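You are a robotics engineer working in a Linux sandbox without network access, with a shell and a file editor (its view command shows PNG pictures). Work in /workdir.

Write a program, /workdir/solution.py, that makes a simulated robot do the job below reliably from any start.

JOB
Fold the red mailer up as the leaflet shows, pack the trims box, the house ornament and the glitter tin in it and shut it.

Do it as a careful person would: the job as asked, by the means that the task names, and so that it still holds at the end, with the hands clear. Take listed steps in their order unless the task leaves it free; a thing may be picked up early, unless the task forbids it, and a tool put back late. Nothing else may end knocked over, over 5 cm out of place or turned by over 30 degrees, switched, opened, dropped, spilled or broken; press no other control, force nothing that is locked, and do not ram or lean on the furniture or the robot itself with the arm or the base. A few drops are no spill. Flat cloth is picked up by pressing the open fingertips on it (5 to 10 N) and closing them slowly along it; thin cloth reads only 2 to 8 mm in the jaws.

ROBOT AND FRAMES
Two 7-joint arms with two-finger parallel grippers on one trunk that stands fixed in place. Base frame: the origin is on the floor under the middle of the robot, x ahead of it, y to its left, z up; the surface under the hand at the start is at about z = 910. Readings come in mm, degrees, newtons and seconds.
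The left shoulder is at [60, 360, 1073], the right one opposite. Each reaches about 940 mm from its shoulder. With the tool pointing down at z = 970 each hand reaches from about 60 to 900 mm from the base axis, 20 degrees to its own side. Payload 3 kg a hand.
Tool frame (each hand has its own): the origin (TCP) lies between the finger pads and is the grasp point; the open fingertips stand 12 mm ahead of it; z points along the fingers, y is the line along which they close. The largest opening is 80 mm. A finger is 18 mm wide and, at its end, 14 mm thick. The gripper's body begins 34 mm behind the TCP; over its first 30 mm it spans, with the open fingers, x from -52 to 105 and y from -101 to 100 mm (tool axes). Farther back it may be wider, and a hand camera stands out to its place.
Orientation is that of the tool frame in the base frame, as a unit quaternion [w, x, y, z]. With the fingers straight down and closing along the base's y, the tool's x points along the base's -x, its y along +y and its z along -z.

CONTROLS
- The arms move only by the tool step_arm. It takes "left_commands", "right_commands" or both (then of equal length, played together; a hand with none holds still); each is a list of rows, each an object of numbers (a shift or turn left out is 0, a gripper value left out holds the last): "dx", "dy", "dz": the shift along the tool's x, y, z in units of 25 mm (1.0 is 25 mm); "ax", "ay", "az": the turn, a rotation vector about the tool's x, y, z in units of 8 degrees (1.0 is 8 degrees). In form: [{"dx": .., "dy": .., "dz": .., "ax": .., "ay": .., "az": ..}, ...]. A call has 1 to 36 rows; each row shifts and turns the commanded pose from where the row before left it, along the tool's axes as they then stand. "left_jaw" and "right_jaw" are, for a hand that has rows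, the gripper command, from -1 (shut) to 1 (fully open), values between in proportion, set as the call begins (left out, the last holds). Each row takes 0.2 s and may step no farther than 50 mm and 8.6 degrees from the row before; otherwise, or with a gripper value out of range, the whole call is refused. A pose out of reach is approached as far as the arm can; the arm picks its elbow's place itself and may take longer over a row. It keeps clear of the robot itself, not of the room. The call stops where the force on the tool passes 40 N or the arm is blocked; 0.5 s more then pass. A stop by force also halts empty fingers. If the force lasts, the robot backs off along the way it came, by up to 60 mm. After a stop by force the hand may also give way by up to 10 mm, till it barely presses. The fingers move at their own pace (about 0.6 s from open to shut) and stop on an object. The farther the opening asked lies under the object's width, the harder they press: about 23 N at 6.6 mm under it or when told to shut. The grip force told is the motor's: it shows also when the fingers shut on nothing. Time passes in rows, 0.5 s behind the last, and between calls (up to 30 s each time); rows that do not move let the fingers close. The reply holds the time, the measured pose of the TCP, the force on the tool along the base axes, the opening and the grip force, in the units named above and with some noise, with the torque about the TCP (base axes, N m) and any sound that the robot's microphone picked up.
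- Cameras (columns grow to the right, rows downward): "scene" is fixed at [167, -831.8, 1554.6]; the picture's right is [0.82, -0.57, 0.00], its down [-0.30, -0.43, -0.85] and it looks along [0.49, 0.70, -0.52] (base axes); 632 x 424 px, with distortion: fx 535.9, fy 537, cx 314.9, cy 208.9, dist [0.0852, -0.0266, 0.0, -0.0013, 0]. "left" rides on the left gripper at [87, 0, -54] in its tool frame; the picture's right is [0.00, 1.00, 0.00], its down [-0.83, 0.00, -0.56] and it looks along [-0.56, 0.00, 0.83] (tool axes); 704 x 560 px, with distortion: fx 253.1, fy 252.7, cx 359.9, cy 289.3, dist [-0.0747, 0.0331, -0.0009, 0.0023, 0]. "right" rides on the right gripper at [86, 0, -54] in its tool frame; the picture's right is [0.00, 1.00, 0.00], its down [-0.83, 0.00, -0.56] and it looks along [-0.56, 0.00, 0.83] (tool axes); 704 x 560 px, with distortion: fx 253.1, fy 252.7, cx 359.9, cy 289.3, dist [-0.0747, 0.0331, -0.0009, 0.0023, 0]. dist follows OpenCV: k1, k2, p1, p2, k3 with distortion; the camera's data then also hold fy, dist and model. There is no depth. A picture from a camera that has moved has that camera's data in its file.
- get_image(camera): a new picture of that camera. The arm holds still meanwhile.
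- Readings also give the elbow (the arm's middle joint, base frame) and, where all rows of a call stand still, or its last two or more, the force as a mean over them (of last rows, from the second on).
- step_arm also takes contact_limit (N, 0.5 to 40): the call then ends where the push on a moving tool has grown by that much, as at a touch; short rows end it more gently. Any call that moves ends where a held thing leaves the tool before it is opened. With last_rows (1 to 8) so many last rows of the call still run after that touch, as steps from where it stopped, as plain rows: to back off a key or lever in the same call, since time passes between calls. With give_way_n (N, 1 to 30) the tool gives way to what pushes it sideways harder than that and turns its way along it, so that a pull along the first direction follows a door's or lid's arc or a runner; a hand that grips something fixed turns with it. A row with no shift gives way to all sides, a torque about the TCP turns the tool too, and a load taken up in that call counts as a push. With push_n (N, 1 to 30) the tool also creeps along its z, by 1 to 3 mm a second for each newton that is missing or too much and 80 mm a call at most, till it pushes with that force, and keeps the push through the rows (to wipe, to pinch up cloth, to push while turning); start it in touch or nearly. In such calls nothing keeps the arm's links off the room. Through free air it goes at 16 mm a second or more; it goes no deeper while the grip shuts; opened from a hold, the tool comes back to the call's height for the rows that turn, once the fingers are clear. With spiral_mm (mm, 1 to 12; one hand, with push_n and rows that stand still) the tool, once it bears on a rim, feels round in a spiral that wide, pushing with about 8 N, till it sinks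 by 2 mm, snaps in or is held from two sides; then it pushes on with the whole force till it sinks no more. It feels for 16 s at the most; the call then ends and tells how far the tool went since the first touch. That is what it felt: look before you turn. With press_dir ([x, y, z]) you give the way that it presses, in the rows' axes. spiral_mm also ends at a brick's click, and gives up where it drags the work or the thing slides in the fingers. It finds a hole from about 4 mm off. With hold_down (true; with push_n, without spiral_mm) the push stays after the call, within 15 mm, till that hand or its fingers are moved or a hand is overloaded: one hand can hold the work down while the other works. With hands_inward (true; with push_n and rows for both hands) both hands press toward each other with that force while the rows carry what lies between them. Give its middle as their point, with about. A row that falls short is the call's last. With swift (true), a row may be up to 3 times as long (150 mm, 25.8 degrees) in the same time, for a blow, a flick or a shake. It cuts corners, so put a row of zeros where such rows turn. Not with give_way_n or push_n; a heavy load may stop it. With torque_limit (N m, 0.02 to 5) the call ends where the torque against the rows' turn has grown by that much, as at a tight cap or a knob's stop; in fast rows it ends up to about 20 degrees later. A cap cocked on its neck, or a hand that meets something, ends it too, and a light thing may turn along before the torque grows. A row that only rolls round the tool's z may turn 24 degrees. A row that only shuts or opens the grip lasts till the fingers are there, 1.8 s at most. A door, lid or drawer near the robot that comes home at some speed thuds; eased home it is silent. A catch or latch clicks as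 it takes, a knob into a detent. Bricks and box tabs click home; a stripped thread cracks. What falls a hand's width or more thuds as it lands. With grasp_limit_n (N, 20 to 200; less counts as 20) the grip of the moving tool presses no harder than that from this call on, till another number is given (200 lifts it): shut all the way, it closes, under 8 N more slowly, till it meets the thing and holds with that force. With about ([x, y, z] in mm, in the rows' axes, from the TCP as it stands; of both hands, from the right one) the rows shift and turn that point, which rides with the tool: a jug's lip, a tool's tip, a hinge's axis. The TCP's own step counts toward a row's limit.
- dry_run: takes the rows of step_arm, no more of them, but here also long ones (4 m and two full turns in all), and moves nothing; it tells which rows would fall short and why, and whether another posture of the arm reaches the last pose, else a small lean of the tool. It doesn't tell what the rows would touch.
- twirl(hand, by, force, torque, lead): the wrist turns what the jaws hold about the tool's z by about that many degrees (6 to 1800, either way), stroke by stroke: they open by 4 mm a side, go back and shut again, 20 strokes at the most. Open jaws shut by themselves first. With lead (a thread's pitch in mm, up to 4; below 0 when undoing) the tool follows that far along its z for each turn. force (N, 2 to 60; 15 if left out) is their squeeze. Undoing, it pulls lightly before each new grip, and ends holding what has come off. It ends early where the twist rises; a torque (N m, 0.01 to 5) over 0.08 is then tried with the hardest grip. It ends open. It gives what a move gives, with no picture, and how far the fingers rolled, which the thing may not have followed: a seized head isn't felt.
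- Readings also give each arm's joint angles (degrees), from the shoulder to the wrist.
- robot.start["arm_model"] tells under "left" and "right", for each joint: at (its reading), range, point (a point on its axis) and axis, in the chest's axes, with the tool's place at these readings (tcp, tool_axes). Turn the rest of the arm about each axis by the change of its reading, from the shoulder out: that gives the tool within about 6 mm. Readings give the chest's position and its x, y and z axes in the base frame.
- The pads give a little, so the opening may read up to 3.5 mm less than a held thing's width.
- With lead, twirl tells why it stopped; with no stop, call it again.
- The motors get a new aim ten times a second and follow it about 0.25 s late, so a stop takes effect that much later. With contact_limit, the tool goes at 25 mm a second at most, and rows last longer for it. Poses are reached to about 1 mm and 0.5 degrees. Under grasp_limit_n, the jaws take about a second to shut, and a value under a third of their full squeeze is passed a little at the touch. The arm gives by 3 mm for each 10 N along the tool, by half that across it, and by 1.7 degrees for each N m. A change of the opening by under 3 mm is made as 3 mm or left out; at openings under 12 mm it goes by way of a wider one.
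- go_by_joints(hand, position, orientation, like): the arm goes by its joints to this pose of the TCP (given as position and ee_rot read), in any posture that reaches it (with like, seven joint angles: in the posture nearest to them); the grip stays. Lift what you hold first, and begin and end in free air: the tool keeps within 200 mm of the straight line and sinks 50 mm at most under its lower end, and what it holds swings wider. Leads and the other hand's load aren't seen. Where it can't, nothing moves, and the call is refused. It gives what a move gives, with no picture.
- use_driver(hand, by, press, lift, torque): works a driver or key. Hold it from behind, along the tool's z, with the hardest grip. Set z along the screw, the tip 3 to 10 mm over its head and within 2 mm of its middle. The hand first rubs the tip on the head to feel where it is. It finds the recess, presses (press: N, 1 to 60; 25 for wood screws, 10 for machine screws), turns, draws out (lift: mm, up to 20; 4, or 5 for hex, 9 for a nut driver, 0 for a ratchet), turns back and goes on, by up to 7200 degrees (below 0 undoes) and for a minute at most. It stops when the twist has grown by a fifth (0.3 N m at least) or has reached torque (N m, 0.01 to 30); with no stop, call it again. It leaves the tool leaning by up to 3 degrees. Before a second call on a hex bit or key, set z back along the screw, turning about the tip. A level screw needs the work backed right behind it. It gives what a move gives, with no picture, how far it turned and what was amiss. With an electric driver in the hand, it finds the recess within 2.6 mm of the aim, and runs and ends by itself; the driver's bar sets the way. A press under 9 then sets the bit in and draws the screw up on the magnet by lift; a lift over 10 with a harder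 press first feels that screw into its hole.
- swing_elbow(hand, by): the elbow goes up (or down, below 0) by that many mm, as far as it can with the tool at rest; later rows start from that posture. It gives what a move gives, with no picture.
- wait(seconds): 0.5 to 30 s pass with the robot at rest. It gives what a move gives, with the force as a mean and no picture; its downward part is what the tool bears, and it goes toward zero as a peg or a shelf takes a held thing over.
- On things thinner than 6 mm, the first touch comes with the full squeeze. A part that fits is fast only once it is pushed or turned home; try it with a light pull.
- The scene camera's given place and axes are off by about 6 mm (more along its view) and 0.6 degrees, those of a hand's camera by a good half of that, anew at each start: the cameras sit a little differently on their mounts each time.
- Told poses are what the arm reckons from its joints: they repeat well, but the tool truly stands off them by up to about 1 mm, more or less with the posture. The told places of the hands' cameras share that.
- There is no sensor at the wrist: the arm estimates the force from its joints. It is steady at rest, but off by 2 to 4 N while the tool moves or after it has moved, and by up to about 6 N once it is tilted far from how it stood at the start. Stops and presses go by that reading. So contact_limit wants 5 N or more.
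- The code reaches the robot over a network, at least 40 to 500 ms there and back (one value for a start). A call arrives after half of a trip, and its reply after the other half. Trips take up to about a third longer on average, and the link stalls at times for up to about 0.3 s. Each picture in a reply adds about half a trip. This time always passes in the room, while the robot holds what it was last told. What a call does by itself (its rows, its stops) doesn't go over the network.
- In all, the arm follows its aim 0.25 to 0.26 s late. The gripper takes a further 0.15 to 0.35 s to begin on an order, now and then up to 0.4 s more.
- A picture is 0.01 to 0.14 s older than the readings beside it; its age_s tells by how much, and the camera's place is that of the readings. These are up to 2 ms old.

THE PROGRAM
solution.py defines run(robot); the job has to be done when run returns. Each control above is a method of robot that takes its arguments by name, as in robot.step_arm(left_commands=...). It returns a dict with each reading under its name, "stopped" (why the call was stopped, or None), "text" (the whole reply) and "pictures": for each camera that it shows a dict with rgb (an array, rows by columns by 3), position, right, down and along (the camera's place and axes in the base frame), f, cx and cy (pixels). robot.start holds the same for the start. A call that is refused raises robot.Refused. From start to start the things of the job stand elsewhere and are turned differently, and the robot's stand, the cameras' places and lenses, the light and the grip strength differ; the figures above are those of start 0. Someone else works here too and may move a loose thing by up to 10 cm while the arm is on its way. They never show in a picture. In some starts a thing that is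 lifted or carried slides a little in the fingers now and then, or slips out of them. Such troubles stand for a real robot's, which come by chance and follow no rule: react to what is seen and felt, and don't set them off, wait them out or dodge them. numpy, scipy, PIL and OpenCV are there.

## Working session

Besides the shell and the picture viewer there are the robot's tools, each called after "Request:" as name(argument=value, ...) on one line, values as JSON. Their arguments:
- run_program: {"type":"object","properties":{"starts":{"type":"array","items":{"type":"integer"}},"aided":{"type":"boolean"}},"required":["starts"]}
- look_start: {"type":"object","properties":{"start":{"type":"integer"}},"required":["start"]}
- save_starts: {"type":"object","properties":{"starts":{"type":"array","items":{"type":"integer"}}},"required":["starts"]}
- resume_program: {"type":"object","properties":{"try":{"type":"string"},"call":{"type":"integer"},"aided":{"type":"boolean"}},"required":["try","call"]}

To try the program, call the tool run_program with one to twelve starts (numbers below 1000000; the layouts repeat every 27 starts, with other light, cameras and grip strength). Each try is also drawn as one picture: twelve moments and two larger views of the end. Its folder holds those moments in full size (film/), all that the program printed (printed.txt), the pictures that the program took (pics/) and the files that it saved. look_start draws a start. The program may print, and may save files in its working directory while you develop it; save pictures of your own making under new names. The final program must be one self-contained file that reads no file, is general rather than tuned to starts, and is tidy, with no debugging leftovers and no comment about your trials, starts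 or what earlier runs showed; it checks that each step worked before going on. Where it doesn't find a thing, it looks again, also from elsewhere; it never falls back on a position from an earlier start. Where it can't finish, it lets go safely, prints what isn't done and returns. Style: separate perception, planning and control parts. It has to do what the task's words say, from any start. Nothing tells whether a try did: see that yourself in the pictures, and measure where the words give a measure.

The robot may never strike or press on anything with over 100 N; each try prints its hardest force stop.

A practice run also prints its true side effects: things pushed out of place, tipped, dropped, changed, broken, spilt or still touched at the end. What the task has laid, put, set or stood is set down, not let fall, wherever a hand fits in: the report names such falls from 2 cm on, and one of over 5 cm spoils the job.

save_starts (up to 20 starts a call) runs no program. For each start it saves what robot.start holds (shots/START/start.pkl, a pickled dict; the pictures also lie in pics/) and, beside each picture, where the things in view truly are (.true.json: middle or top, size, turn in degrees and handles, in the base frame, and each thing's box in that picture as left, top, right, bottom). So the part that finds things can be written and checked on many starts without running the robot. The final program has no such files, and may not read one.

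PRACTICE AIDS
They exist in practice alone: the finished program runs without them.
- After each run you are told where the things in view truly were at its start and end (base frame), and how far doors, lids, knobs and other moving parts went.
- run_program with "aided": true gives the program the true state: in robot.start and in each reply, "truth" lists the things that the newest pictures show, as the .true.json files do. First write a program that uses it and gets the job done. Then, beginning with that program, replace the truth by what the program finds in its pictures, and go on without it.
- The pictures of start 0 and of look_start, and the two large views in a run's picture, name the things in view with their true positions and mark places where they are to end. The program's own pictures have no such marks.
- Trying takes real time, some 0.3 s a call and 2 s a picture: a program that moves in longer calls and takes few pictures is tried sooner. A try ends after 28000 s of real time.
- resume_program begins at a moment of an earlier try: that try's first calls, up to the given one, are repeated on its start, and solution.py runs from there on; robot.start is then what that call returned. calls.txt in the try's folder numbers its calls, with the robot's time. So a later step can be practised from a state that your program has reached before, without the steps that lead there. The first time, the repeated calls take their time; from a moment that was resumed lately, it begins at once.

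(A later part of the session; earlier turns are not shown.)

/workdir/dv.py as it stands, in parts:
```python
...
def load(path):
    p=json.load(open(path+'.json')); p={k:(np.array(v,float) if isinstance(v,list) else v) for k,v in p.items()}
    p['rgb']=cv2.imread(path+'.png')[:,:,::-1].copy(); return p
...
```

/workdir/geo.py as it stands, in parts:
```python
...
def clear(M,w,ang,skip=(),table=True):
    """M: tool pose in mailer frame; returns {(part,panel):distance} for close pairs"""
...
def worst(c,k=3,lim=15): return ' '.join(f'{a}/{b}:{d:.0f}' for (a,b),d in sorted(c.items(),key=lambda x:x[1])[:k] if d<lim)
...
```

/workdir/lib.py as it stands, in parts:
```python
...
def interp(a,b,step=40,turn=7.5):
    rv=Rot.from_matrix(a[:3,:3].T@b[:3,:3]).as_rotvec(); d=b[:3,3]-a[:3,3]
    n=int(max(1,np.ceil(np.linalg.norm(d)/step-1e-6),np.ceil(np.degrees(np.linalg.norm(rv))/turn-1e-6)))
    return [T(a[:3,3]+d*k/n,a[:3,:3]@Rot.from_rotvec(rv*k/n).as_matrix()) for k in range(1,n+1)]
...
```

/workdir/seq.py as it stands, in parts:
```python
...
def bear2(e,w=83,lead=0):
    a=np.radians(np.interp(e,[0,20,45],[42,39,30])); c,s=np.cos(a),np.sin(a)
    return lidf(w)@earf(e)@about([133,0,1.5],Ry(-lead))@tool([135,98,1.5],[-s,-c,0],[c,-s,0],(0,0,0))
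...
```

```bash
cd /workdir; cat lib.py; cat solution.py
```

```text
import numpy as np, time, json, pickle, os, sys
from scipy.spatial.transform import Rotation as Rot
np.set_printoptions(precision=1,suppress=True,linewidth=200)
A=lambda *a: np.array(a,float)
def q2R(q): return Rot.from_quat([q[1],q[2],q[3],q[0]]).as_matrix()
def rot(axis,deg): 
    axis=np.asarray(axis,float); return Rot.from_rotvec(axis/np.linalg.norm(axis)*np.radians(deg)).as_matrix()
Rx=lambda a:rot([1,0,0],a); Ry=lambda a:rot([0,1,0],a); Rz=lambda a:rot([0,0,1],a)
DOWN=np.diag([-1.,1,-1])
def T(p=(0,0,0),R=np.eye(3)):
    M=np.eye(4); M[:3,:3]=R; M[:3,3]=p; return M
def inv(M): return T(-M[:3,:3].T@M[:3,3],M[:3,:3].T)
def ang(Ra,Rb): return np.degrees(np.linalg.norm(Rot.from_matrix(Ra.T@Rb).as_rotvec()))
def interp(a,b,step=40,turn=7.5):
    rv=Rot.from_matrix(a[:3,:3].T@b[:3,:3]).as_rotvec(); d=b[:3,3]-a[:3,3]
    n=int(max(1,np.ceil(np.linalg.norm(d)/step-1e-6),np.ceil(np.degrees(np.linalg.norm(rv))/turn-1e-6)))
    return [T(a[:3,3]+d*k/n,a[:3,:3]@Rot.from_rotvec(rv*k/n).as_matrix()) for k in range(1,n+1)]
def split(R,h):
    """lean (rotation vector) and azimuth of the camera, unwrapped into the wrist's range"""
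    z=R[:,2]; ax=np.cross([0,0,-1.],z); n=np.linalg.norm(ax); sw=ax/max(n,1e-9)*np.arctan2(n,-z[2])
    x=Rot.from_rotvec(-sw).apply(R[:,0]); az=np.degrees(np.arctan2(x[1],x[0])); lo=(-70 if h=='left' else -290)-60*z[1]
    return sw,(az-lo)%360+lo
def path(a,b,h,step=40,turn=7.5):
    if ang(a[:3,:3],b[:3,:3])<25: return interp(a,b,step,turn)
    (s0,a0),(s1,a1)=split(a[:3,:3],h),split(b[:3,:3],h); d=b[:3,3]-a[:3,3]
    n=int(np.ceil(max(np.linalg.norm(d)/step,(abs(a1-a0)+np.degrees(np.linalg.norm(s1-s0)))/turn)))
    return [T(a[:3,3]+d*k,Rot.from_rotvec(s0+(s1-s0)*k).as_matrix()@lean(a0+(a1-a0)*k)) for k in np.arange(1,n+1)/n]
def row(a,b):
    d=a[:3,:3].T@(b[:3,3]-a[:3,3])/25; r=np.degrees(Rot.from_matrix(a[:3,:3].T@b[:3,:3]).as_rotvec())/8
    return dict(zip(['dx','dy','dz','ax','ay','az'],map(float,np.r_[d,r])))
_log=[]
def log(*a):
    if not _log: _log.append(open('log.txt','w'))
    print(*a,file=_log[0],flush=True)
class Bot:
    def __init__(s,robot):
        s.r=robot; s.s=robot.start; s.cmd={h:s.pose(h) for h in ('left','right')}; s.tr={}; s.ears=False; s.note(s.s); s.n=0; s.save('first')
    def note(s,r):
        for t in r.get('truth') or []: s.tr[t['name']]=t
        s.last=r.get('truth') or []
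    def save(s,n): pickle.dump({**{k:v for k,v in s.s.items() if k!='pictures'},'truth':list(s.tr.values())},open(n+'.pkl','wb'))
    def pose(s,h): return T(s.s[h+'_position'],q2R(s.s[h+'_ee_rot']))
    def force(s,h): return np.array(s.s[h+'_force'])
    def go(s,left=None,right=None,step=40,turn=7.5,jl=None,jr=None,say=None,sync=False,check=True,**o):
        P={}
        for h,w in (('left',left),('right',right)):
            if w is None: continue
            if isinstance(w,np.ndarray) and w.ndim==2: w=[w]
            cur=s.cmd[h]; P[h]=[]
            for x in w: P[h]+=path(cur,x,h,step,turn); cur=x
        n=max(map(len,P.values()))
        for h in P: P[h]+= [P[h][-1]]*(n-len(P[h]))
        for i in range(0,n,36):
            kw=dict(o)
            for h in P:
                seq=[s.cmd[h]]+P[h][i:i+36]; kw[h+'_commands']=[row(a,b) for a,b in zip(seq,seq[1:])]; s.cmd[h]=seq[-1]
            if check:
                d=s.r.dry_run(**{k:v for k,v in kw.items() if k.endswith('_commands')}); s.n+=1
                if d['text']!='every row is in reach': log('DRY',say,d['text'])
                if d['text']!='every row is in reach': raise RuntimeError('reach')
            if jl is not None: kw['left_jaw']=jl/40-1
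            if jr is not None: kw['right_jaw']=jr/40-1
            s.s=s.r.step_arm(**kw); s.note(s.s); s.n+=1; s.save('st%03d'%s.n)
            extra=[l for l in s.s['text'].split('\n') if not l.startswith(('stops so','t:','left_','right_','chest','left joints','right joints','truth'))]
            if say is not None or s.s['stopped'] or extra:
                log(f"#{s.n} t={s.s['t']} {say}",*[f"{h[0]} p{s.pose(h)[:3,3]} e{s.pose(h)[:3,3]-s.cmd[h][:3,3]} {ang(s.pose(h)[:3,:3],s.cmd[h][:3,:3]):.1f} F{s.force(h)} w{s.s[h+'_gripper_width']}" for h in P],'STOP' if s.s['stopped'] else '',*[e[:140] for e in extra if 'by as much as was asked' not in e])
            if s.s['stopped'] or sync:
                for h in P: s.cmd[h]=s.pose(h)
                if s.s['stopped'] and 'contact_limit' not in o and 'held thing' not in s.s['stopped']: raise RuntimeError(s.s['stopped'])
                if s.s['stopped']: break
        return s.s['stopped']
    def pic(s,cam):
        r=s.r.get_image(camera=cam); s.note(r); s.n+=1; return r['pictures'][cam]
    def mailer(s):
        m=s.tr['red mailer']; return T([m['centre'][0],m['centre'][1],910],Rz(m['yaw']))
    def angles(s,cam=None):
        if cam: s.pic(cam)
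        log('   ',' '.join(sorted(''.join(w[0] for w in t['name'][11:].split())+'='+str(t['now']) for t in s.last if 'now' in t and 'mailer' in t['name'] and abs(t['now'])>1.5 and ('ear' not in t['name'] or s.ears))),[(t['centre'],t['yaw'],t['tilt']) for t in s.last if t['name']=='red mailer'])
def tool(tip,z,x,at=(0,0,12)):
    """tool pose with point `at` (tool frame) at tip, z along z, x near x"""
    z=np.array(z,float); z/=np.linalg.norm(z); x=np.array(x,float); x-=z*(x@z); x/=np.linalg.norm(x)
    R=np.c_[x,np.cross(z,x),z]; return T(np.array(tip,float)-R@np.array(at,float),R)
def up(M,d): return T([0,0,d])@M

def lean(psi,a=0,b=0):
    c,s=np.cos(np.radians(psi)),np.sin(np.radians(psi))
    return np.array([[c,s,0],[s,-c,0],[0,0,-1]])@Ry(-a)@Rx(b)
def at(p,R,pt=(0,0,12)): return T(np.array(p,float)-R@np.array(pt,float),R)
def mv(M,d): return T(d)@M
def pdir(H,d): return [float(x) for x in H[:3,:3].T@np.array(d,float)]
def press(b,h,H,n=28,jaw=None,high=50):
    b.go(**{h:[up(H,high),up(H,3)]},**({'j'+h[0]:jaw} if jaw is not None else {}))
    o=dict(push_n=n,press_dir=pdir(H,[0,0,-1]),hold_down=True,check=False)
    b.go(**{h:[b.cmd[h]]*6},**o)
    f=b.force(h)[:2]
    b.go(**{h:[mv(b.cmd[h],np.r_[f*.3,0])]*2},say='press',**o)
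    return np.r_[f*.3,0]
def unpress(b,h,back=(0,0,0),d=20):
    for i in range(3):
        try: return b.go(**{h:[mv(b.cmd[h],A(0,0,9)-back),mv(b.cmd[h],A(0,0,d+9)-back)]},step=3,check=False,sync=True)
        except RuntimeError: back=A(0,0,0)
def touch(b,h,d=A(0,0,-1),depth=10,lim=7):
    b.go(**{h:mv(b.cmd[h],d*depth)},step=1,contact_limit=lim,check=False)
    return b.pose(h)
def bite(b,h,P,inward,path,n=8,normal=None,sink=.5):
    """P: pose with the pad 4 mm off the edge, on the table; path: (inward, up) offsets. returns dz, edge offset"""
    b.go(**{h:[up(P,20),up(P,4)]}); C=touch(b,h); dz=C[2,3]-P[2,3]; P=up(P,dz)
    b.go(**{h:[P]*2},check=False)
    o=dict(push_n=n,press_dir=pdir(P,inward if normal is None else normal),check=False)
    b.go(**{h:[up(P,-sink*min(1,k/6)) for k in range(1,11)]},**o); log(inv(P)@b.pose(h)@[0,0,0,1]); E=b.pose(h); d0=(E-P)[:3,3]@inward; f0=b.force(h)
    b.go(**{h:[mv(P,A(0,0,z-sink)+inward*f) for f,z in path]},**o); d1=(b.pose(h)-P)[:3,3]@inward-path[-1][0]
    log('bite dz %.1f edge %.1f top %.1f'%(dz,d0,d1),f0,b.force(h)); b.angles()
    b.go(**{h:[mv(b.cmd[h],-inward*(path[-1][0]+12))]},step=3,check=False,sync=True); b.angles()
    b.go(**{h:mv(P,inward*(min(d0,d1)-5))},step=8,check=False)
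    return dz,d0-4,d1-4
def swing(L,angles): return [(L-L*np.cos(np.radians(t)),L*np.sin(np.radians(t))) for t in angles]
def mirror(P,s=-1): return P if s>0 else np.diag([-1.,1,1,1])@P@np.diag([1.,-1,1,1])
def about(c,R): c=np.array(c,float); return T(c-R@c,R)
import sys; sys.path.insert(0,'/workdir')
from seq import *
def run(robot):
    b=Bot(robot); b.ears=True; M=T([544.5,119,910],Rz(-82))
    log('== ears',b.n); k=hold(b,M,'right'); s_ears(b,M,'left'); unpress(b,'right',k,100)
    log('== ears2',b.n); M=b.mailer(); k=hold(b,M,'left'); s_ears(b,M,'right'); unpress(b,'left',k,100); b.angles('right'); b.angles('left')
```

```bash
cd /workdir; cat seq.py
```

```text
from lib import *
def arc(th,L,ov,push):
    """(out, up) of the pad's lower edge relative to the hinge for a panel of length L at angle th"""
    a=np.radians(th)
    if th<=90: return L*np.cos(a)+1.5*np.sin(a)-push, 1.5+L*np.sin(a)-1.5*np.cos(a)-ov
    return (L-ov)*np.cos(a)+1.5*np.sin(a), 1.5+(L-ov)*np.sin(a)-1.5*np.cos(a)
def front(th,ov=12,u=80,L=66.5,off=0):
    a=np.radians(th); b=np.interp(th,[15,60],[40,3]); c=np.radians(max(b,90-th) if th<90-b else 90-th)
    c=np.radians(b if th<90-b else 90-th)
    e=A(u,-54.1-L*np.cos(a)-(1.5+off)*np.sin(a),1.5+L*np.sin(a)-(1.5+off)*np.cos(a))
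    return at(e+ov*A(0,np.sin(c),-np.cos(c)),Rx(b)@lean(0,25),(9,40,12))
def back(th,ov,push,u=109):
    o,z=arc(th,158.5,ov,push); return at([u,54.1+o,z],lean(np.interp(th,[35,60],[-25,0]),np.interp(th,[35,60],[14,27]),-3),(9,-40,12))
HF=at([-58,25,3],lean(-90,-15),(-9,0,12))
def cage(b,M,N,k):
    """k=+1: right hand in the front corner, left in the rear one"""
    C=lambda s,g,z=.2:at([s*(157+g),-s*k*(63.3+g),z],lean(-90))
    path=interp(M,N,15,3)
    b.go(left=M@C(-1,8,60),right=M@C(1,8,60),jl=0,jr=0,sync=True); b.pic('left')
    b.go(left=[M@C(-1,8,8),M@C(-1,8)],right=[M@C(1,8,8),M@C(1,8)],step=10,say='down')
    b.go(left=M@C(-1,1.2),right=M@C(1,1.2),step=3,say='in'); b.angles()
    b.go(left=[P@C(-1,1.2) for P in path],right=[P@C(1,1.2) for P in path],say='slid'); b.angles()
    b.go(left=[N@C(-1,6,2),N@C(-1,6,100)],right=[N@C(1,6,2),N@C(1,6,100)]); b.angles('left')
def s_front(b,M):
    F=lambda t,**k:M@front(t,**k); V=M[:3,1]
    X=mv(F(0,ov=15,off=5),-V*30)
    b.go(left=up(M@HF,120),right=[up(X,100),X],jl=80,jr=80,say='above')
    k=press(b,'left',M@HF,25); b.pic('right')
    b.go(right=F(0,ov=15,off=5),step=8,say='under'); b.angles()
    b.go(right=[F(t,ov=np.interp(t,[15,50],[15,12])) for t in np.r_[0:30:3]],say='27'); b.angles()
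    b.go(right=[F(t,ov=np.interp(t,[15,50],[15,12])) for t in np.r_[30:141:5]],say='140'); b.angles()
    for t in np.r_[146:176:3]:
        b.go(right=[F(t)]*2,check=False,say=str(t)); b.angles()
        p=inv(M)@b.pose('right')@[9,40,12,1]; a=np.degrees(np.arctan2(p[2]-1.5,-(p[1]+54.1)))+1.5; log('est',a)
        if a>148 or b.force('right')[2]>20: break
    b.go(right=[F(t,off=3) for t in np.arange(t-5,70,-5)],say='back'); b.angles()
    b.go(right=mv(b.cmd['right'],A(0,0,80)+M[:3,0]*60))
    unpress(b,'left',k,80); b.pic('right'); b.angles()
def s_move(b,M,N):
    G=at([40,-59,48],lean(0,0,5),(0,0,0))
    b.go(left=at([480,330,1120],DOWN)); b.go(right=[up(M@G,70),M@G],jr=36,say='at wall')
    b.go(right=[b.cmd['right']]*4,jr=0,check=False,say='grip')
    b.go(right=N@G,step=10,turn=3,say='moved'); b.go(right=[b.cmd['right']]*3,jr=30,check=False); b.go(right=up(N@G,90)); b.pic('right'); b.angles()
def wallgrip(u,phi=81,deep=1.5,psi=0):
    t=np.radians(phi); s=32.5+deep
    return at([u,-54.1-s*np.cos(t),1.5+s*np.sin(t)],Rx(90-phi)@lean(psi),(0,0,0))
def blank(roll,pitch,s=1): return about([239*s,0,0],Ry(roll*s))@about([0,-54.1,0],Rx(pitch))
def lidf(fold): return about([0,54.1,1.5],Rx(fold))
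def wing(phi=0,lag=0,chi=5,v=183):
    c=np.radians(chi); return about([86.7,0,1.5],Ry(-phi))@about([0,v,1.5],Rx(-lag))@tool([113,v,1.5],[-np.cos(c),-np.sin(c),0],[0,1,0],(0,0,0))
HB=at([30,-12,3],lean(-90,2,0),(9,0,12))
def s_back(b,M):
    U=M[:3,0]; G=wallgrip(30); W=lambda roll,pitch,fold,*a:M@blank(roll,pitch)@lidf(fold)@mirror(wing(*a))
    out=lambda P,d:P@T([0,0,-d])
    b.go(right=[up(M@G,70),M@G],left=out(W(26,-11,0,0,-47,-10,165),70),jr=36,jl=80,say='at wall',sync=True)
    b.go(right=[M@G]*4,jr=0,check=False,say='grip')
    b.go(right=[M@blank(26*k,5*k)@G for k in np.linspace(.1,1,10)],say='roll'); b.pic('left'); b.angles()
    b.go(left=W(26,-11,0,0,-47,-10,165),step=10,say='astride'); b.angles()
    K=np.linspace(0,1,16)[1:]
    b.go(right=[M@blank(26-26*k,5+5*k)@G for k in K],left=[W(26-26*k,-11+43*k,10*k,10*k,-47+47*k,-10+15*k,165+18*k) for k in K],say='unroll'); b.angles()
    b.go(left=[b.cmd['left']]*4,jl=0,check=False,say='pinch'); b.angles()
    if b.s['left_gripper_width']<1.5: raise RuntimeError('no pinch')
    b.go(right=[b.cmd['right']]*3,jr=50,check=False); b.go(right=b.cmd['right']@T([0,0,-70])); b.angles()
    H=lambda g:mv(M@HB,(M@blank(0,g)@[30,-3,3,1]-M@[30,-3,3,1])[:3])
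    b.go(right=[up(H(32),60),up(H(32),2)],jr=60,say='at base')
    b.go(right=[up(H(32-32*k),1) for k in K],left=[W(0,32-32*k,10+46*k,10) for k in K],say='down'); b.angles()
    k=press(b,'right',M@HB,25,high=2); b.angles()
    b.go(left=[W(0,0,t,10) for t in np.arange(58,77,3)],say='76'); b.angles()
    b.go(left=[W(0,0,t,10) for t in np.arange(73,54,-3)],say='ease')
    s_back2(b,M,k)
out=lambda P,d:P@T([0,0,-d])
def s_back2(b,M,k):
    U=M[:3,0]; unpress(b,'right',k,90)
    R=lambda t:M@mirror(rod(t))
    b.go(right=up(M@HS,70)); k=press(b,'right',M@HS,25,jaw=60)
    b.go(left=R(55),step=12,jl=80,say='open'); b.angles()
    b.go(left=[R(t) for t in np.r_[58:143:4,143]],say='143'); b.angles()
    s_back3(b,M)
def rod(th,r=121):
    t=np.radians(th); R=Ry(-9)@Rx(min(th,90))@wing()[:3,:3]
    return at([116,54.1+r*np.cos(t)+1.5*np.sin(t),1.5+r*np.sin(t)-1.5*np.cos(t)],R,(-9,40,0))
HS=at([205,0,3],lean(0,15),(9,0,12))
def earf(e): return about([94.9,0,1.5],Ry(-e))
def fear(e,w=80): return about([0,-54.1,1.5],Rx(-w))@earf(e)@tool([124,-107,1.5],[0,1,0],[-1,0,0],(0,0,0))
def bear(e,w=68,a=36):
    c,s=np.cos(np.radians(a)),np.sin(np.radians(a)); return lidf(w)@earf(e)@tool([137,100,1.5],[-s,-c,0],[c,-s,0],(0,0,0))
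def s_ears(b,M,h):
    s=1 if h=='right' else -1; P=lambda X:M@mirror(X,s); go=lambda X,**o:b.go(**{h:X},**o); J=lambda w:{'j'+h[0]:w}
    for f,e0,e1,pre in((bear,0,118,A(55,0,0)),(fear,22,132,None)):
        X=out(f(e0),70) if pre is None else mv(f(e0),pre)
        go([P(mv(X,A(15,0,40))),P(X)],**J(40),sync=True); go(P(f(e0)),step=15,say='astride'); go([P(f(e0))]*4,**J(0),check=False,say='pinch')
        if b.s[h+'_gripper_width']<1.5: raise RuntimeError('no pinch')
        go([P(f(e)) for e in np.linspace(e0,e1,int((e1-e0)/6)+2)[1:]],say=str(e1)); b.angles()
        go([P(f(e)) for e in np.linspace(e1,e1*.58,8)]); go([b.cmd[h]]*3,**J(24),check=False); go(out(b.cmd[h],60)); b.angles('scene')
    go(mv(b.cmd[h],M[:3,0]*s*60+A(0,0,40)))
W0=50
def side(phi,w=W0):
    """upper fingertip behind the side panel whose end points phi degrees from the table"""
    lam=np.interp(phi,[0,55,130,180,200],[55,40,40,10,0]); R=lean(-90,np.interp(phi,[90,160],[0,18]),-lam); v=np.interp(phi,[90,160],[0,-6]); c,s=np.cos(np.radians(phi)),np.sin(np.radians(phi))
    if phi<=90: return at([98.3+122*c+1.5*s,0,1.5+122*s-1.5*c],R,(0,w/2+14,12))
    k=np.interp(phi,[90,180],[0,1]); d=np.interp(phi,[90,125,150,180,240],[52,48,35,31,45]); e=np.interp(phi+lam,[165,185],[14,0])
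    return at([98.3-4*k+d*c+1.5*s,v,69.4+d*s-1.5*c],R,(np.interp(phi,[90,130],[0,9]),w/2+e,12))
def s_raise(b,M,h,pivot,G):
    """holder (other hand) already grips at base-frame pose G"""
    s=1 if h=='right' else -1; o='left' if s>0 else 'right'; P=lambda X:M@mirror(X,s); go=lambda X,**k:b.go(**{h:X},**k); J=lambda w,h=h:{'j'+h[0]:w}
    roll=lambda r:about([-pivot,0,0],Ry(-r)); R0=np.degrees(np.arcsin(140/(pivot+220))); H=lambda r:M@about([-pivot*s,0,0],Ry(-r*s))@inv(M)@G
    def F(r,t,gap=0):
        X=side(r+t); c,sn=np.cos(np.radians(t)),np.sin(np.radians(t)); p=(roll(r)@[98.3+122*c+1.5*sn,0,1.5+122*sn-1.5*c-gap,1])[:3]
        return at(p,X[:3,:3],(0,W0/2+14,12))
    go(P(mv(F(R0,0,30),A(60,0,20))),**J(W0),sync=True)
    b.go(**{o:[H(R0*k) for k in np.linspace(.1,1,10)]},say='roll'); b.angles(h)
    go(P(F(R0,0,30)),step=15,say='under')
    K=np.linspace(0,1,16)[1:]
    b.go(**{o:[H(R0-R0*k) for k in K],h:[P(F(R0-R0*k,65*k*k*.3+65*k*.7,30*(1-k))) for k in K]},say='unroll'); b.angles()
def s_lock(b,M,h):
    s=1 if h=='right' else -1; P=lambda X:M@mirror(X,s); go=lambda X,**k:b.go(**{h:X},**k); J=lambda w,h=h:{'j'+h[0]:w}; wd=lambda:b.s[h+'_gripper_width']
    go([P(side(t)) for t in np.r_[164:237:4]],say='236'); b.angles()
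    X=lambda w,z=49:P(at([100.5-w/2,-2,z],lean(-90,18),(0,0,0)))
    for w in(38,26): go([X(w)]*3,**J(w),check=False); b.angles()
    go([X(14)]*3,**J(18),check=False); b.angles()
    for i in range(8):
        go([X(11)]*4,**J(7.5),check=False,say='pinch'); b.angles()
        if wd()<9.7: break
        go([X(11)]*2,**J(wd()+5),check=False)
    z=42
    while z>28:
        go([X(11,z)]*3,check=False,say='press'); b.angles(); f=b.force(h)[2]
        if f>22: break
        z-=min(6,(27-f)/2.2)
    go([X(11,43)]*3,check=False,say='ease'); b.angles()
def grip(b,h,G):
    b.go(**{h:[up(G,70),G],'j'+h[0]:36},sync=True); b.go(**{h:[G]*4,'j'+h[0]:0},check=False,say='grip')
    if b.s[h+'_gripper_width']<1.5: raise RuntimeError('no grip')
def letgo(b,h,d=60,w=30):
    b.go(**{h:[b.cmd[h]]*3,'j'+h[0]:w},check=False); b.go(**{h:b.cmd[h]@T([0,0,-d])})
def prop(t,w=None):
    """left hand: front finger under the left panel at t degrees, rear finger behind the wing (back wall at w)"""
    a=np.radians(t); r,z=99.8+122*np.cos(a),1.5+122*np.sin(a); v=131 if w is None else min(131,55.6+(z-1.5)/np.tan(np.radians(w)))
    return at([-r,v-40,z],lean(180,np.interp(t,[32,70],[50,28])),(-9,0,12))
def s_sides(b,M):
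    L=lambda X:M@mirror(X); U=M[:3,0]
    G=M@wallgrip(50,79); unpress(b,'left',d=100); grip(b,'right',G); s_raise(b,M,'left',239,G)
    b.go(left=[L(side(t)) for t in np.r_[68:90:4,90]],say='90'); b.angles(); b.go(left=[L(side(t)) for t in np.r_[86:36:-6]]); b.go(left=[mv(b.cmd['left'],-U*60),mv(b.cmd['left'],-U*60+A(0,0,100))]); b.angles()
    letgo(b,'right'); b.go(right=mv(b.cmd['right'],U*150+A(0,0,40))); b.angles('right'); M=b.mailer()
    G=L(wallgrip(45,79)); grip(b,'left',G); s_raise(b,M,'right',100,G)
    b.go(left=M@about([0,-54.1,1.5],Rx(-11))@inv(M)@G,step=3,say='upright')
    b.go(right=[M@side(t) for t in np.r_[68:160:4,160]],say='160'); b.angles()
    letgo(b,'left'); b.go(left=[mv(b.cmd['left'],-U*60+A(0,0,50)),M@mv(prop(28),A(-50,-40,80)),M@mv(prop(28),A(-40,0,15)),M@prop(28)],jl=80); b.angles('left')
    b.go(left=[M@prop(t) for t in np.r_[32:83:5]],say='prop'); b.angles()
    b.go(left=[M@prop(82,w) for w in np.r_[60:94:3]],say='lid'); b.angles()
    s_lock(b,M,'right'); b.go(right=[b.cmd['right']]*3,jr=0,check=False); b.go(left=mv(b.cmd['left'],-U*150+A(0,0,20))); b.angles('right'); M=b.mailer()
    b.go(left=[L(mv(side(32),A(70,0,60))),L(mv(side(32),A(50,0,10))),L(side(32))],jl=W0,say='under'); b.angles('left')
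    b.go(left=[L(side(t)) for t in np.r_[36:160:4,160]],say='160'); b.angles()
    letgo(b,'right'); b.go(right=mv(b.cmd['right'],U*150+A(0,0,60)))
    s_lock(b,M,'left'); letgo(b,'left',120); b.angles('left')
def crease(th,r=59,u=30):
    t=np.radians(th); return at([u,54.1+r*np.cos(t)+1.5*np.sin(t),1.5+r*np.sin(t)-1.5*np.cos(t)],lean(90,8),(-9,0,12))
def s_back3(b,M):
    U=M[:3,0]; R=lambda t:M@mirror(rod(t))
    unpress(b,'right',d=120)
    b.go(right=[M@up(crease(125),100),M@crease(122)],jr=0,say='over',sync=True); b.angles('right')
    b.go(right=[M@crease(t) for t in np.r_[126:151:3]],say='150'); b.angles()
    for t in np.r_[153:170:2.5]:
        b.go(right=[M@crease(t)]*2,say=str(t),check=False); b.angles()
        p=inv(M)@b.pose('right')@[-9,0,12,1]; a=np.degrees(np.arctan2(p[2]-1.5,p[1]-54.1))+1.5; log('est',a)
        if a>148.5 or b.force('right')[2]>20: break
    b.go(right=[M@crease(t) for t in np.r_[t-4:122:-4]]+[M@up(crease(125),60),M@mv(crease(125),A(200,0,100))]); b.angles()
    b.go(left=[R(t) for t in np.arange(140,73,-6)],say='back'); b.angles()
    b.go(left=mv(b.cmd['left'],-U*70),sync=True); b.angles('right')
def hold(b,M,h):
    H=M@mirror(HS,1 if h=='right' else -1); b.go(**{h:up(H,150)}); return press(b,h,H,25,jaw=60)
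def bear2(e,w=83,lead=0):
    a=np.radians(np.interp(e,[0,20,45],[42,39,30])); c,s=np.cos(a),np.sin(a)
    return lidf(w)@earf(e)@about([133,0,1.5],Ry(-lead))@tool([135,98,1.5],[-s,-c,0],[c,-s,0],(0,0,0))
def s_ears(b,M,h,w=83):
    s=1 if h=='right' else -1; P=lambda X:M@mirror(X,s); go=lambda X,**o:b.go(**{h:X},**o); J=lambda w:{'j'+h[0]:w}
    X=mv(bear2(-6),A(55,0,0))
    go([P(mv(X,A(15,0,40))),P(X)],**J(40),sync=True); go(P(bear2(-6)),step=15,say='astride'); go([P(bear2(-6))]*4,**J(6.5),check=False,say='fork'); b.angles()
    for e0,e1 in((-6,30),(30,60),(60,88)):
        go([P(bear2(e,lead=np.interp(e,[-6,10],[0,8]))) for e in np.linspace(e0,e1,7)[1:]],say=str(e1)); b.angles()
    X=bear2(88,lead=4); go([P(mv(X,A(-4,0,0)))]*3,**J(20),check=False); b.angles()
    go(P(mv(X,A(-38,0,0))),step=5,say='push'); b.angles()
    go([P(out(mv(X,A(-48,-4,0)),14)),P(out(mv(X,A(-50,-4,0)),60))],step=8); b.angles(h)
    e0=22; f=lambda e:fear(e,w); X=out(f(e0),70)
    go([P(mv(X,A(15,0,40))),P(X)],**J(60),sync=True); go(P(f(e0)),step=15,say='astride'); go([P(f(e0))]*4,**J(0),check=False,say='pinch'); b.angles()
    if b.s[h+'_gripper_width']<1.5: raise RuntimeError('no pinch')
    go([P(f(e)) for e in np.linspace(e0,130,22)[1:]],say='130'); b.angles()
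    go([P(f(e)) for e in np.linspace(130,74,9)]); go([b.cmd[h]]*3,**J(24),check=False); go(out(b.cmd[h],60)); b.angles(h)
    go(mv(b.cmd[h],M[:3,0]*s*60+A(0,0,40)))
```

```bash
cd /workdir; ls runs/061_start2 runs/061_start2/film; cat runs/061_start2/log.txt; cat geo.py; cat last.sh; cat mock.py
```

```text
runs/061_start2:
calls.txt
film
film.png
first.pkl
log.txt
pics
printed.txt
solution.py
st002.pkl
st004.pkl
st005.pkl
st006.pkl
st008.pkl
st010.pkl
st011.pkl
st013.pkl

runs/061_start2/film:
00_0s.png
01_12s.png
02_33s.png
03_44s.png
04_69s.png
05_82s.png
06_99s.png
07_110s.png
08_137s.png
09_153s.png
10_180s.png
11_197s.png
== ears 0
#6 t=181.5 press r p[572.3 -77.8 926.6] e[ 0.6  1.  -3.3] 0.1 F[-1.9 -0.9 24.7] w59.3 
#10 t=191.5 astride l p[589.  261.9 954.8] e[0.3 0.6 0.2] 0.1 F[0.8 1.8 0.5] w39.8 
#11 t=193.6 fork l p[588.6 261.9 953.9] e[-0.1  0.6 -0.7] 0.2 F[-0.3  2.3  0.1] w5.8 
    lbe=-11.1 lfe=-8.4 rbe=-11.1 rfe=-6.5 row=3.2 [([544.0, 119.0, 917.0], -82.0, 3)]
#13 t=196.3 30 l p[575.2 262.2 956.9] e[ 9.8  9.5 -0.6] 25.2 F[-0.8  2.3  0. ] w6.9 STOP stopped in row 7 (right hand): the force on the tool passed its limit at 40 N (the readings are from after the stop); the commanded pose is 
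"""dev only: blank model, hand model, arm kinematics"""
import numpy as np, pickle, cv2
from scipy.spatial import ConvexHull
from lib import *
def mir(P): return [(-u,v) for u,v in P]
def flip(P): return [(u,-v) for u,v in P]
EAR=[(94.9,56),(143,56),(143,104.5),(118,118.5),(94.9,120)]
WING=[(86.7,125),(105,130),(122,141),(135,154),(144,168),(144,200),(89,220),(86.7,220)]
PAN={'base':(None,None,None,[(-98.3,-54.1),(98.3,-54.1),(98.3,54.1),(-98.3,54.1)]),
 'fw':('base',(0,-54.1),(-1,0),[(-94.9,-54.1),(94.9,-54.1),(94.9,-120.6),(-94.9,-120.6)]),
 'bw':('base',(0,54.1),(1,0),[(-94.9,54.1),(94.9,54.1),(94.9,122.1),(-94.9,122.1)]),
 'l':('bw',(0,122.1),(1,0),[(-86.7,122.1),(86.7,122.1),(86.7,226),(-86.7,226)]),
 'tf':('l',(0,226),(1,0),[(-82,226),(82,226),(82,270),(76,281),(65,287),(-65,287),(-76,281),(-82,270)])}
for s,n in ((1,'r'),(-1,'l')):
    f=(lambda P:P) if s>0 else mir
    PAN[n+'fe']=('fw',(s*94.9,0),(0,-s),f(flip(EAR))); PAN[n+'be']=('bw',(s*94.9,0),(0,-s),f(EAR))
    PAN[n+'lw']=('l',(s*86.7,0),(0,-s),f(WING))
    PAN[n+'ow']=('base',(s*98.3,0),(0,-s),f([(98.3,-54.3),(166.2,-54.3),(166.2,54.3),(98.3,54.3)]))
    PAN[n+'wt']=(n+'ow',(s*166.2,0),(0,-s),f([(166.2,-51),(173.1,-51),(173.1,51),(166.2,51)]))
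    PAN[n+'iw']=(n+'wt',(s*173.1,0),(0,-s),f([(173.1,-50.5),(239,-47),(239,47),(173.1,50.5)]))
def frames(ang):
    F={'base':np.eye(4)}
    for n,(p,h,ax,_) in PAN.items():
        if p: 
            c=A(h[0],h[1],1.5); R=rot([ax[0],ax[1],0],ang.get(n,0)); F[n]=F[p]@T(c-R@c,R)
    return F
def _samp(P,d=3.):
    P=np.array(P,float); o=[]
    for a,b in zip(P,np.roll(P,-1,0)):
        n=int(np.linalg.norm(b-a)/2)+1; o+=[a+(b-a)*k/n for k in range(n)]
    g=np.stack(np.meshgrid(np.arange(P[:,0].min(),P[:,0].max(),d),np.arange(P[:,1].min(),P[:,1].max(),d)),-1).reshape(-1,2)
    g=[x for x in g if cv2.pointPolygonTest(P.astype(np.float32),tuple(map(float,x)),False)>0]
    Q=np.array(o+g); return np.c_[Q,np.full(len(Q),1.5),np.ones(len(Q))].T
SAMP={n:_samp(v[3]) for n,v in PAN.items()}
def boxp(x,y,z): return [(a,b,c) for a in x for b in y for c in z]
def cyl(r,z,c=(0,0)): return [(c[0]+r*np.cos(a),c[1]+r*np.sin(a),k) for a in np.arange(0,6.28,.5236) for k in z]
def hull(P): 
    P=np.array(P,float); return P,np.unique(ConvexHull(P).equations.round(5),axis=0)
FIX={'body':hull(boxp((-32,32),(-101,101),(-45,-85))+boxp((-22,22),(-101,101),(-34,))+boxp((-32,32),(-70,70),(-100,))),
 'cam':hull([(x,y,z) for x,z in((97,-46),(106,-60),(77,-59),(85,-82),(30,-70),(30,-100)) for y in(-22,22)]),
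 'l7':hull(cyl(46,(-100,-160))),'pilot':hull(boxp((-90,-30),(-25,25),(-110,-150)))}
from functools import lru_cache
@lru_cache(None)
def hand(w):
    H=dict(FIX)
    for s,n in((1,'f+'),(-1,'f-')):
        H[n]=hull(boxp((-9,9),(s*w/2,s*(w/2+14)),(12,-8))); H[n+'b']=hull(boxp((-9,9),(s*w/2,s*(w/2+14)),(-8,))+boxp((-10.5,10.5),(s*(w/2+2),s*(w/2+26)),(-34,)))
    return H
def clear(M,w,ang,skip=(),table=True):
    """M: tool pose in mailer frame; returns {(part,panel):distance} for close pairs"""
    F=frames(ang); Mi=inv(M); out={}
    for n,S in SAMP.items():
        Q=(Mi@F[n]@S)
        for h,(P,E) in hand(w).items():
            d=(E@Q).max(0).min()-1.5
            if (h,n) not in skip and not (h[0]=='f' and ('f',n) in skip): out[(h,n)]=d
    if table:
        for h,(P,E) in hand(w).items():
            if ('f','table') in skip and h[0]=='f': continue
            out[(h,'table')]=(P@M[2,:3]).min()+M[2,3]
    return out
def worst(c,k=3,lim=15): return ' '.join(f'{a}/{b}:{d:.0f}' for (a,b),d in sorted(c.items(),key=lambda x:x[1])[:k] if d<lim)
def handhand(Ma,wa,Mb,wb):
    best=1e9
    for X,wx,Y,wy in((Ma,wa,Mb,wb),(Mb,wb,Ma,wa)):
        Q=inv(Y)@X@cloud(wx)
        for h,(P,E) in hand(wy).items(): best=min(best,(E@Q).max(0).min())
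    return best
@lru_cache(None)
def cloud(w):
    o=[]
    for h,(P,E) in hand(w).items():
        for i in range(len(P)):
            for j in range(i):
                for t in np.linspace(0,1,5): o.append(P[i]*t+P[j]*(1-t))
    o=np.unique(np.round(np.array(o)/3)*3,axis=0); return np.c_[o,np.ones(len(o))].T
_st=pickle.load(open('/workdir/shots/2/start.pkl','rb'))
class Arm:
    def __init__(s,h,st=_st):
        m=st['arm_model'][h]; s.h=h; s.q0=np.array(m['at']); s.rng=np.array(m['range']); c=np.array(st['chest position'])
        s.p=np.array(m['point'])+c; s.a=np.array(m['axis']); s.a/=np.linalg.norm(s.a,axis=1)[:,None]
        U,_,V=np.linalg.svd(np.array(m['tool_axes']).T); s.M=T(np.array(m['tcp'])+c,U@V)
        s.K=[np.array([[0,-a[2],a[1]],[a[2],0,-a[0]],[-a[1],a[0],0]]) for a in s.a]
    def fk(s,q):
        R=np.eye(3); t=np.zeros(3); P=[];Ax=[]
        for i,d in enumerate(np.radians(q-s.q0)):
            P.append(R@s.p[i]+t); Ax.append(R@s.a[i]); K=s.K[i]; r=np.eye(3)+np.sin(d)*K+(1-np.cos(d))*K@K
            t=t+R@(s.p[i]-r@s.p[i]); R=R@r
        return T(t,R)@s.M,np.array(P),np.array(Ax)
    def ik(s,M,q=None,pref=None,it=60):
        q=(s.q0 if q is None else q).copy(); mid=s.rng.mean(1) 
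        for k in range(it):
            C,P,Ax=s.fk(q); e=np.r_[(M[:3,3]-C[:3,3])/300,Rot.from_matrix(M[:3,:3]@C[:3,:3].T).as_rotvec()]
            n=np.linalg.norm(e)
            if n<1e-3 and k>it//3: break
            J=np.r_[np.cross(Ax,C[:3,3]-P).T/300,Ax.T]; Ji=J.T@np.linalg.inv(J@J.T+1e-3*np.eye(6))
            g=np.radians((np.clip(q,s.rng[:,0]+25,s.rng[:,1]-25)-q))*.5; g[2]+=-np.radians(q[2])*.05
            dq=Ji@(e*min(1,.4/n))+(np.eye(7)-Ji@J)@g*(k<it*.7)
            q=np.clip(q+np.degrees(dq),s.rng[:,0],s.rng[:,1])
        return q,n<5e-3
    def margin(s,q): return np.minimum(q-s.rng[:,0],s.rng[:,1]-q).min()
    def solve(s,M,q=None):
        best=None
        for q7 in ([None] if q is not None else [-150,-45,60]):
            q0=q if q is not None else np.r_[s.q0[:6],q7]
            x,ok=s.ik(M,q0)
            if ok and(best is None or s.margin(x)>s.margin(best)): best=x
        return best
ARM={h:Arm(h) for h in('left','right')}
def lean(psi,a=0,b=0):
    """hand pointing down, camera towards azimuth psi, then the hand's top leans a deg towards the camera side and b deg towards tool +y"""
    c,s=np.cos(np.radians(psi)),np.sin(np.radians(psi))
    return np.array([[c,s,0],[s,-c,0],[0,0,-1]])@Ry(-a)@Rx(b)
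def at(p,R,pt=(0,0,12)): return T(np.array(p,float)-R@np.array(pt,float),R)
def draw(ang,hands,views=((0,90),(-90,0),(0,0),(-50,30)),out='view/a.png',s=1.0):
    F=frames(ang); ims=[]
    for az,el in views:
        V=Rx(-(90-el))@Rz(-az); im=np.full((420,520,3),255,np.uint8)
        pr=lambda P:((np.array(P)-[0,30,70])@V.T)[:,:2]*[s,-s]+[260,210]
        for n,v in PAN.items():
            P=np.array([F[n]@[u,w,1.5,1] for u,w in v[3]])[:,:3]; cv2.polylines(im,[pr(P).astype(int)],True,(0,0,200),1)
        for M,w in hands:
            for h,(P,E) in hand(w).items(): cv2.polylines(im,[cv2.convexHull(pr(P@M[:3,:3].T+M[:3,3]).astype(np.int32))],True,(90,60,0),1)
        ims.append(im)
    from mont import mont; mont(ims,out,2)
if __name__=='__main__':
    for h in ARM: print(ARM[h].fk(np.array(_st[h+'_joint angles']))[0][:3,3],_st[h+'_position'])
    print(lean(180).round(2), lean(180,20).round(2), lean(180,0,20).round(2))
    print(ARM['right'].solve(at([620,-50,915],lean(270))))
    draw(dict(fw=80,bw=80,rfe=70,rbe=60,low=50,lwt=30,liw=30,rlw=40,tf=30),[(at([120,20,30],lean(0,30)),20)])
d=$(ls -d /workdir/runs/* | sort -V | tail -1); echo $d; tail -n ${2:-200} $d/log.txt | cut -c1-${1:-200}; tail -4 $d/printed.txt | cut -c1-300
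"""kinematic stand-in: python3 mock.py [state.pkl]  (state saved by Bot.save)"""
import sys,os,pickle,runpy,glob
sys.path.insert(0,'/workdir')
from geo import *
class Mock:
    class Refused(Exception): pass
    def __init__(s,st):
        s.start=st; s.st=dict(st); s.q={h:np.array(st[h+'_joint angles'],float) for h in ARM}; s.P={h:T(st[h+'_position'],q2R(st[h+'_ee_rot'])) for h in ARM}; s.n=0
    def dry_run(s,**k): return {'text':'every row is in reach'}
    def get_image(s,camera): return {'pictures':{camera:None},'truth':s.start.get('truth')}
    def wait(s,**k): return s.st
    def step_arm(s,**k):
        s.n+=1; st=s.st=dict(s.st); st.update(text='',stopped=None)
        for h in ARM:
            bad=[]; m=999
            for i,r in enumerate(k.get(h+'_commands',[])):
                g=lambda n:r.get(n,0)
                s.P[h]=s.P[h]@T(A(g('dx'),g('dy'),g('dz'))*25,Rot.from_rotvec(np.radians(A(g('ax'),g('ay'),g('az'))*8)).as_matrix())
                s.q[h],ok=ARM[h].ik(s.P[h],s.q[h],it=9); m=min(m,ARM[h].margin(s.q[h]))
                if not ok: bad.append(i)
            if bad or m<5: print('call',s.n,h,'BAD rows' if bad else 'tight',bad[:4],s.q[h].round(),s.P[h][:3,3])
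            st[h+'_position']=s.P[h][:3,3]; x=Rot.from_matrix(s.P[h][:3,:3]).as_quat(); st[h+'_ee_rot']=[x[3],*x[:3]]; st[h+'_joint angles']=s.q[h]
            if h+'_jaw' in k: st[h+'_gripper_width']=max(2.8,(k[h+'_jaw']+1)*40)
        return st
f=sys.argv[1] if len(sys.argv)>1 else max(glob.glob('/workdir/runs/*/first.pkl'),key=os.path.getmtime)
os.chdir('/tmp'); m=Mock(pickle.load(open(f,'rb'))); runpy.run_path('/workdir/solution.py')['run'](m); print('ok',m.n,'calls')
```

View /workdir/runs/061_start2/film.png

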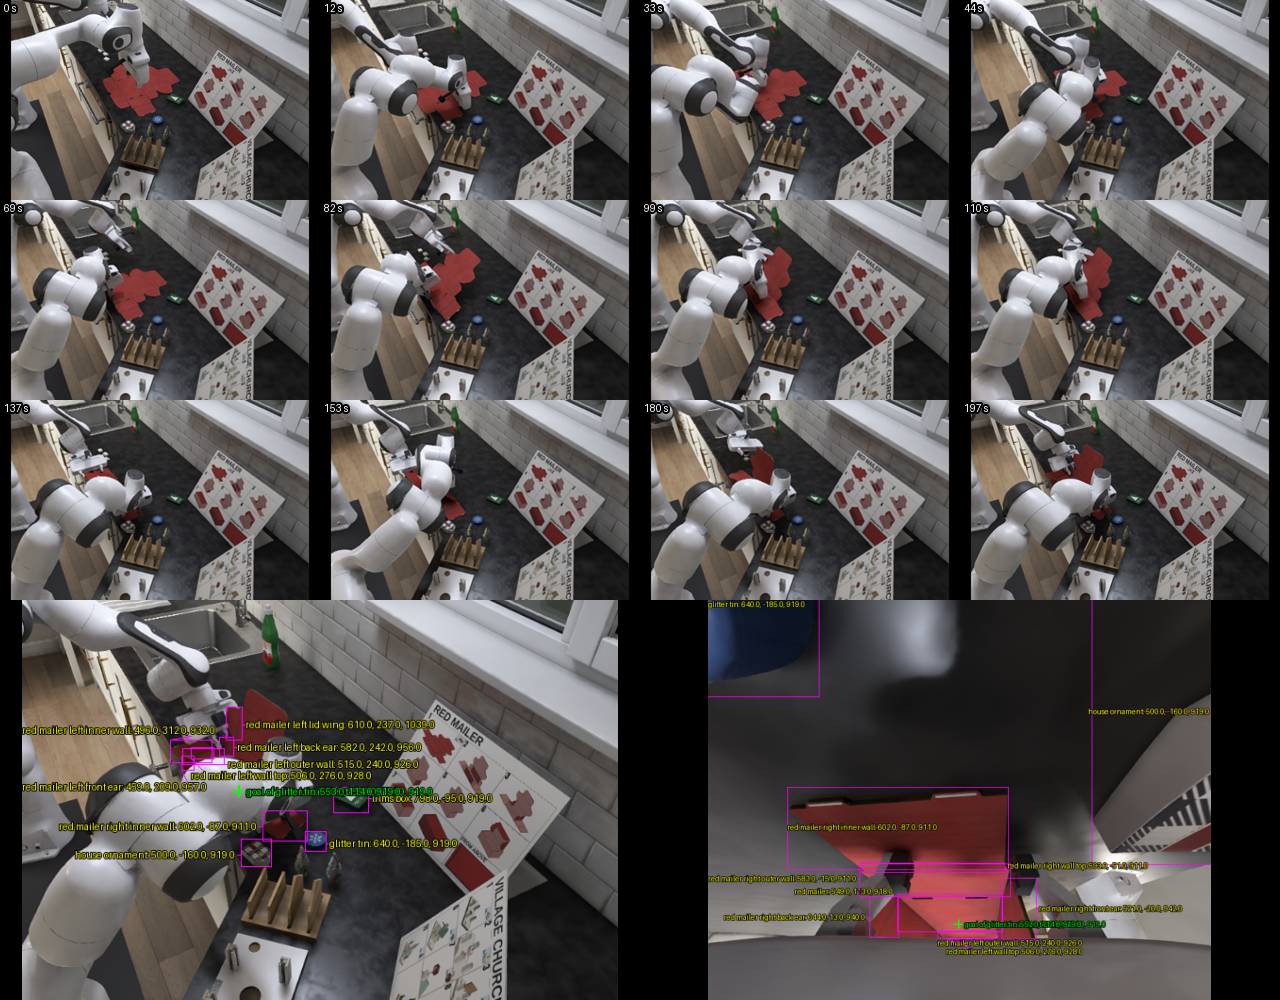

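```bash
cd /workdir; cat > t5.py <<'E'
from geo import *
from seq import *
for w in (83,):
  for e in (-6,0,10,20,30,45,60,75,88):
    X=bear2(e,lead=np.interp(e,[-6,10],[0,8]))
    ang=dict(fw=83,bw=w,rbe=e,rfe=-8,lbe=-10,lfe=-8)
    print(e,worst(clear(X,6,ang,skip=(('f','rbe'),)),5), X[:3,3])
E
python3 t5.py; cat runs/061_start2/printed.txt | tail -30; python3 - <<'E'
import pickle
for n in ('first','st010','st011','st013'):
    s=pickle.load(open('/workdir/runs/061_start2/%s.pkl'%n,'rb'))
    print(n,s['left_joint angles'],s['left_force'],s['right_force'],s['right_position'])
    for t in s['truth']:
        if 'mailer' in t['name'] and ('left' in t['name'] or len(t['name'])<23): print('  ',t['name'],t.get('centre'),t.get('now'),t.get('yaw'),t.get('tilt'))
E
```

```text
-6 body/rlw:4 cam/table:10 cam/riw:11 [134.8  63.6  44.6]
0 body/rlw:4 cam/riw:11 cam/table:13 [135.   59.3  45.1]
10 body/rlw:4 cam/riw:13 body/rfe:13 [134.3  52.3  46. ]
20 body/rlw:5 body/rfe:6 [132.5  45.6  46.8]
30 body/fw:6 body/rlw:6 body/rfe:6 [129.5  39.3  47.5]
45 body/rlw:8 body/fw:9 [123.   31.1  48.6]
60 cam/rfe:6 body/fw:13 pilot/tf:15 [114.7  24.9  49.3]
75 cam/rfe:4 cam/fw:7 pilot/tf:12 [105.   21.   49.8]
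88 cam/fw:4 cam/rfe:7 pilot/tf:9 [96.  19.7 50. ]
Traceback (most recent call last):
  File "solution.py", line 5, in run
    log('== ears',b.n); k=hold(b,M,'right'); s_ears(b,M,'left'); unpress(b,'right',k,100)
                                             ~~~~~~^^^^^^^^^^^^
  File "/workdir/seq.py", line 180, in s_ears
    go([P(bear2(e,lead=np.interp(e,[-6,10],[0,8]))) for e in np.linspace(e0,e1,7)[1:]],say=str(e1)); b.angles()
    ~~^^^^^^^^^^^^^^^^^^^^^^^^^^^^^^^^^^^^^^^^^^^^^^^^^^^^^^^^^^^^^^^^^^^^^^^^^^^^^^^^^^^^^^^^^^^^^
  File "/workdir/seq.py", line 176, in <lambda>
    s=1 if h=='right' else -1; P=lambda X:M@mirror(X,s); go=lambda X,**o:b.go(**{h:X},**o); J=lambda w:{'j'+h[0]:w}
                                                                         ~~~~^^^^^^^^^^^^^
  File "/workdir/lib.py", line 69, in go
    if s.s['stopped'] and 'contact_limit' not in o and 'held thing' not in s.s['stopped']: raise RuntimeError(s.s['stopped'])
                                                                                           ^^^^^^^^^^^^^^^^^^^^^^^^^^^^^^^^^^
RuntimeError: stopped in row 7 (right hand): the force on the tool passed its limit at 40 N (the readings are from after the stop); the commanded pose is now the measured one
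first [-11.7, 15.1, -4.6, 117.7, 69.7, 93.0, 60.7] [-0.7, -0.6, -0.4] [0.2, 1.4, -0.3] [588.0, -100.4, 1070.3]
   red mailer [544.0, 119.0, 911.0] None -82.0 0
   red mailer inside None None -82.0 None
   red mailer left lid wing [593.0, 239.0, 1031.0] 0.6 None None
   red mailer left back ear [588.0, 245.0, 943.0] -11.1 None None
   red mailer left wall top [519.0, 287.0, 912.0] -0.0 None None
   red mailer left inner wall [513.0, 323.0, 912.0] -0.0 None None
   red mailer left outer wall [524.0, 250.0, 912.0] 0.0 None None
st010 [-7.0, 12.2, 6.1, 124.4, 49.3, 60.9, -118.1] [0.8, 1.8, 0.5] [-1.1, -0.2, 23.8] [572.4, -77.8, 926.6]
   red mailer [544.0, 119.0, 917.0] None -82.0 3
   red mailer inside None None -82.0 None
   red mailer left lid wing [596.0, 232.0, 1043.0] 0.6 None None
   red mailer left back ear [589.0, 243.0, 956.0] -11.1 None None
   red mailer left wall top [519.0, 286.0, 927.0] -0.0 None None
   red mailer left inner wall [514.0, 323.0, 929.0] -0.0 None None
   red mailer left outer wall [524.0, 249.0, 925.0] -0.2 None None
   red mailer left front ear [465.0, 225.0, 956.0] -8.4 None None
st011 [-7.0, 12.2, 6.1, 124.5, 49.4, 60.9, -118.3] [-0.3, 2.3, 0.1] [-1.6, -0.8, 24.5] [572.4, -77.8, 926.5]
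   red mailer [544.0, 119.0, 917.0] None -82.0 3
   red mailer inside None None -82.0 None
   red mailer left lid wing [595.0, 233.0, 1043.0] 0.6 None None
   red mailer left back ear [589.0, 243.0, 955.0] -11.1 None None
   red mailer left wall top [519.0, 286.0, 926.0] -0.0 None None
   red mailer left inner wall [514.0, 323.0, 928.0] -0.0 None None
   red mailer left outer wall [524.0, 249.0, 924.0] -0.2 None None
   red mailer left front ear [465.0, 225.0, 955.0] -8.4 None None
st013 [-4.5, 4.5, 7.2, 135.1, 58.2, 45.1, -107.9] [-0.8, 2.3, 0.0] [-0.1, 1.4, 1.2] [572.4, -79.1, 927.2]
   red mailer [548.0, 112.0, 918.0] None -75.0 4
   red mailer inside None None -75.0 None
   red mailer left lid wing [609.0, 236.0, 1040.0] -2.6 None None
   red mailer left back ear [581.0, 241.0, 957.0] -2.6 None None
   red mailer left wall top [505.0, 276.0, 929.0] 1.1 None None
   red mailer left inner wall [495.0, 312.0, 933.0] 1.2 None None
   red mailer left outer wall [514.0, 240.0, 927.0] -0.3 None None
   red mailer left front ear [458.0, 209.0, 958.0] -8.4 None None
```

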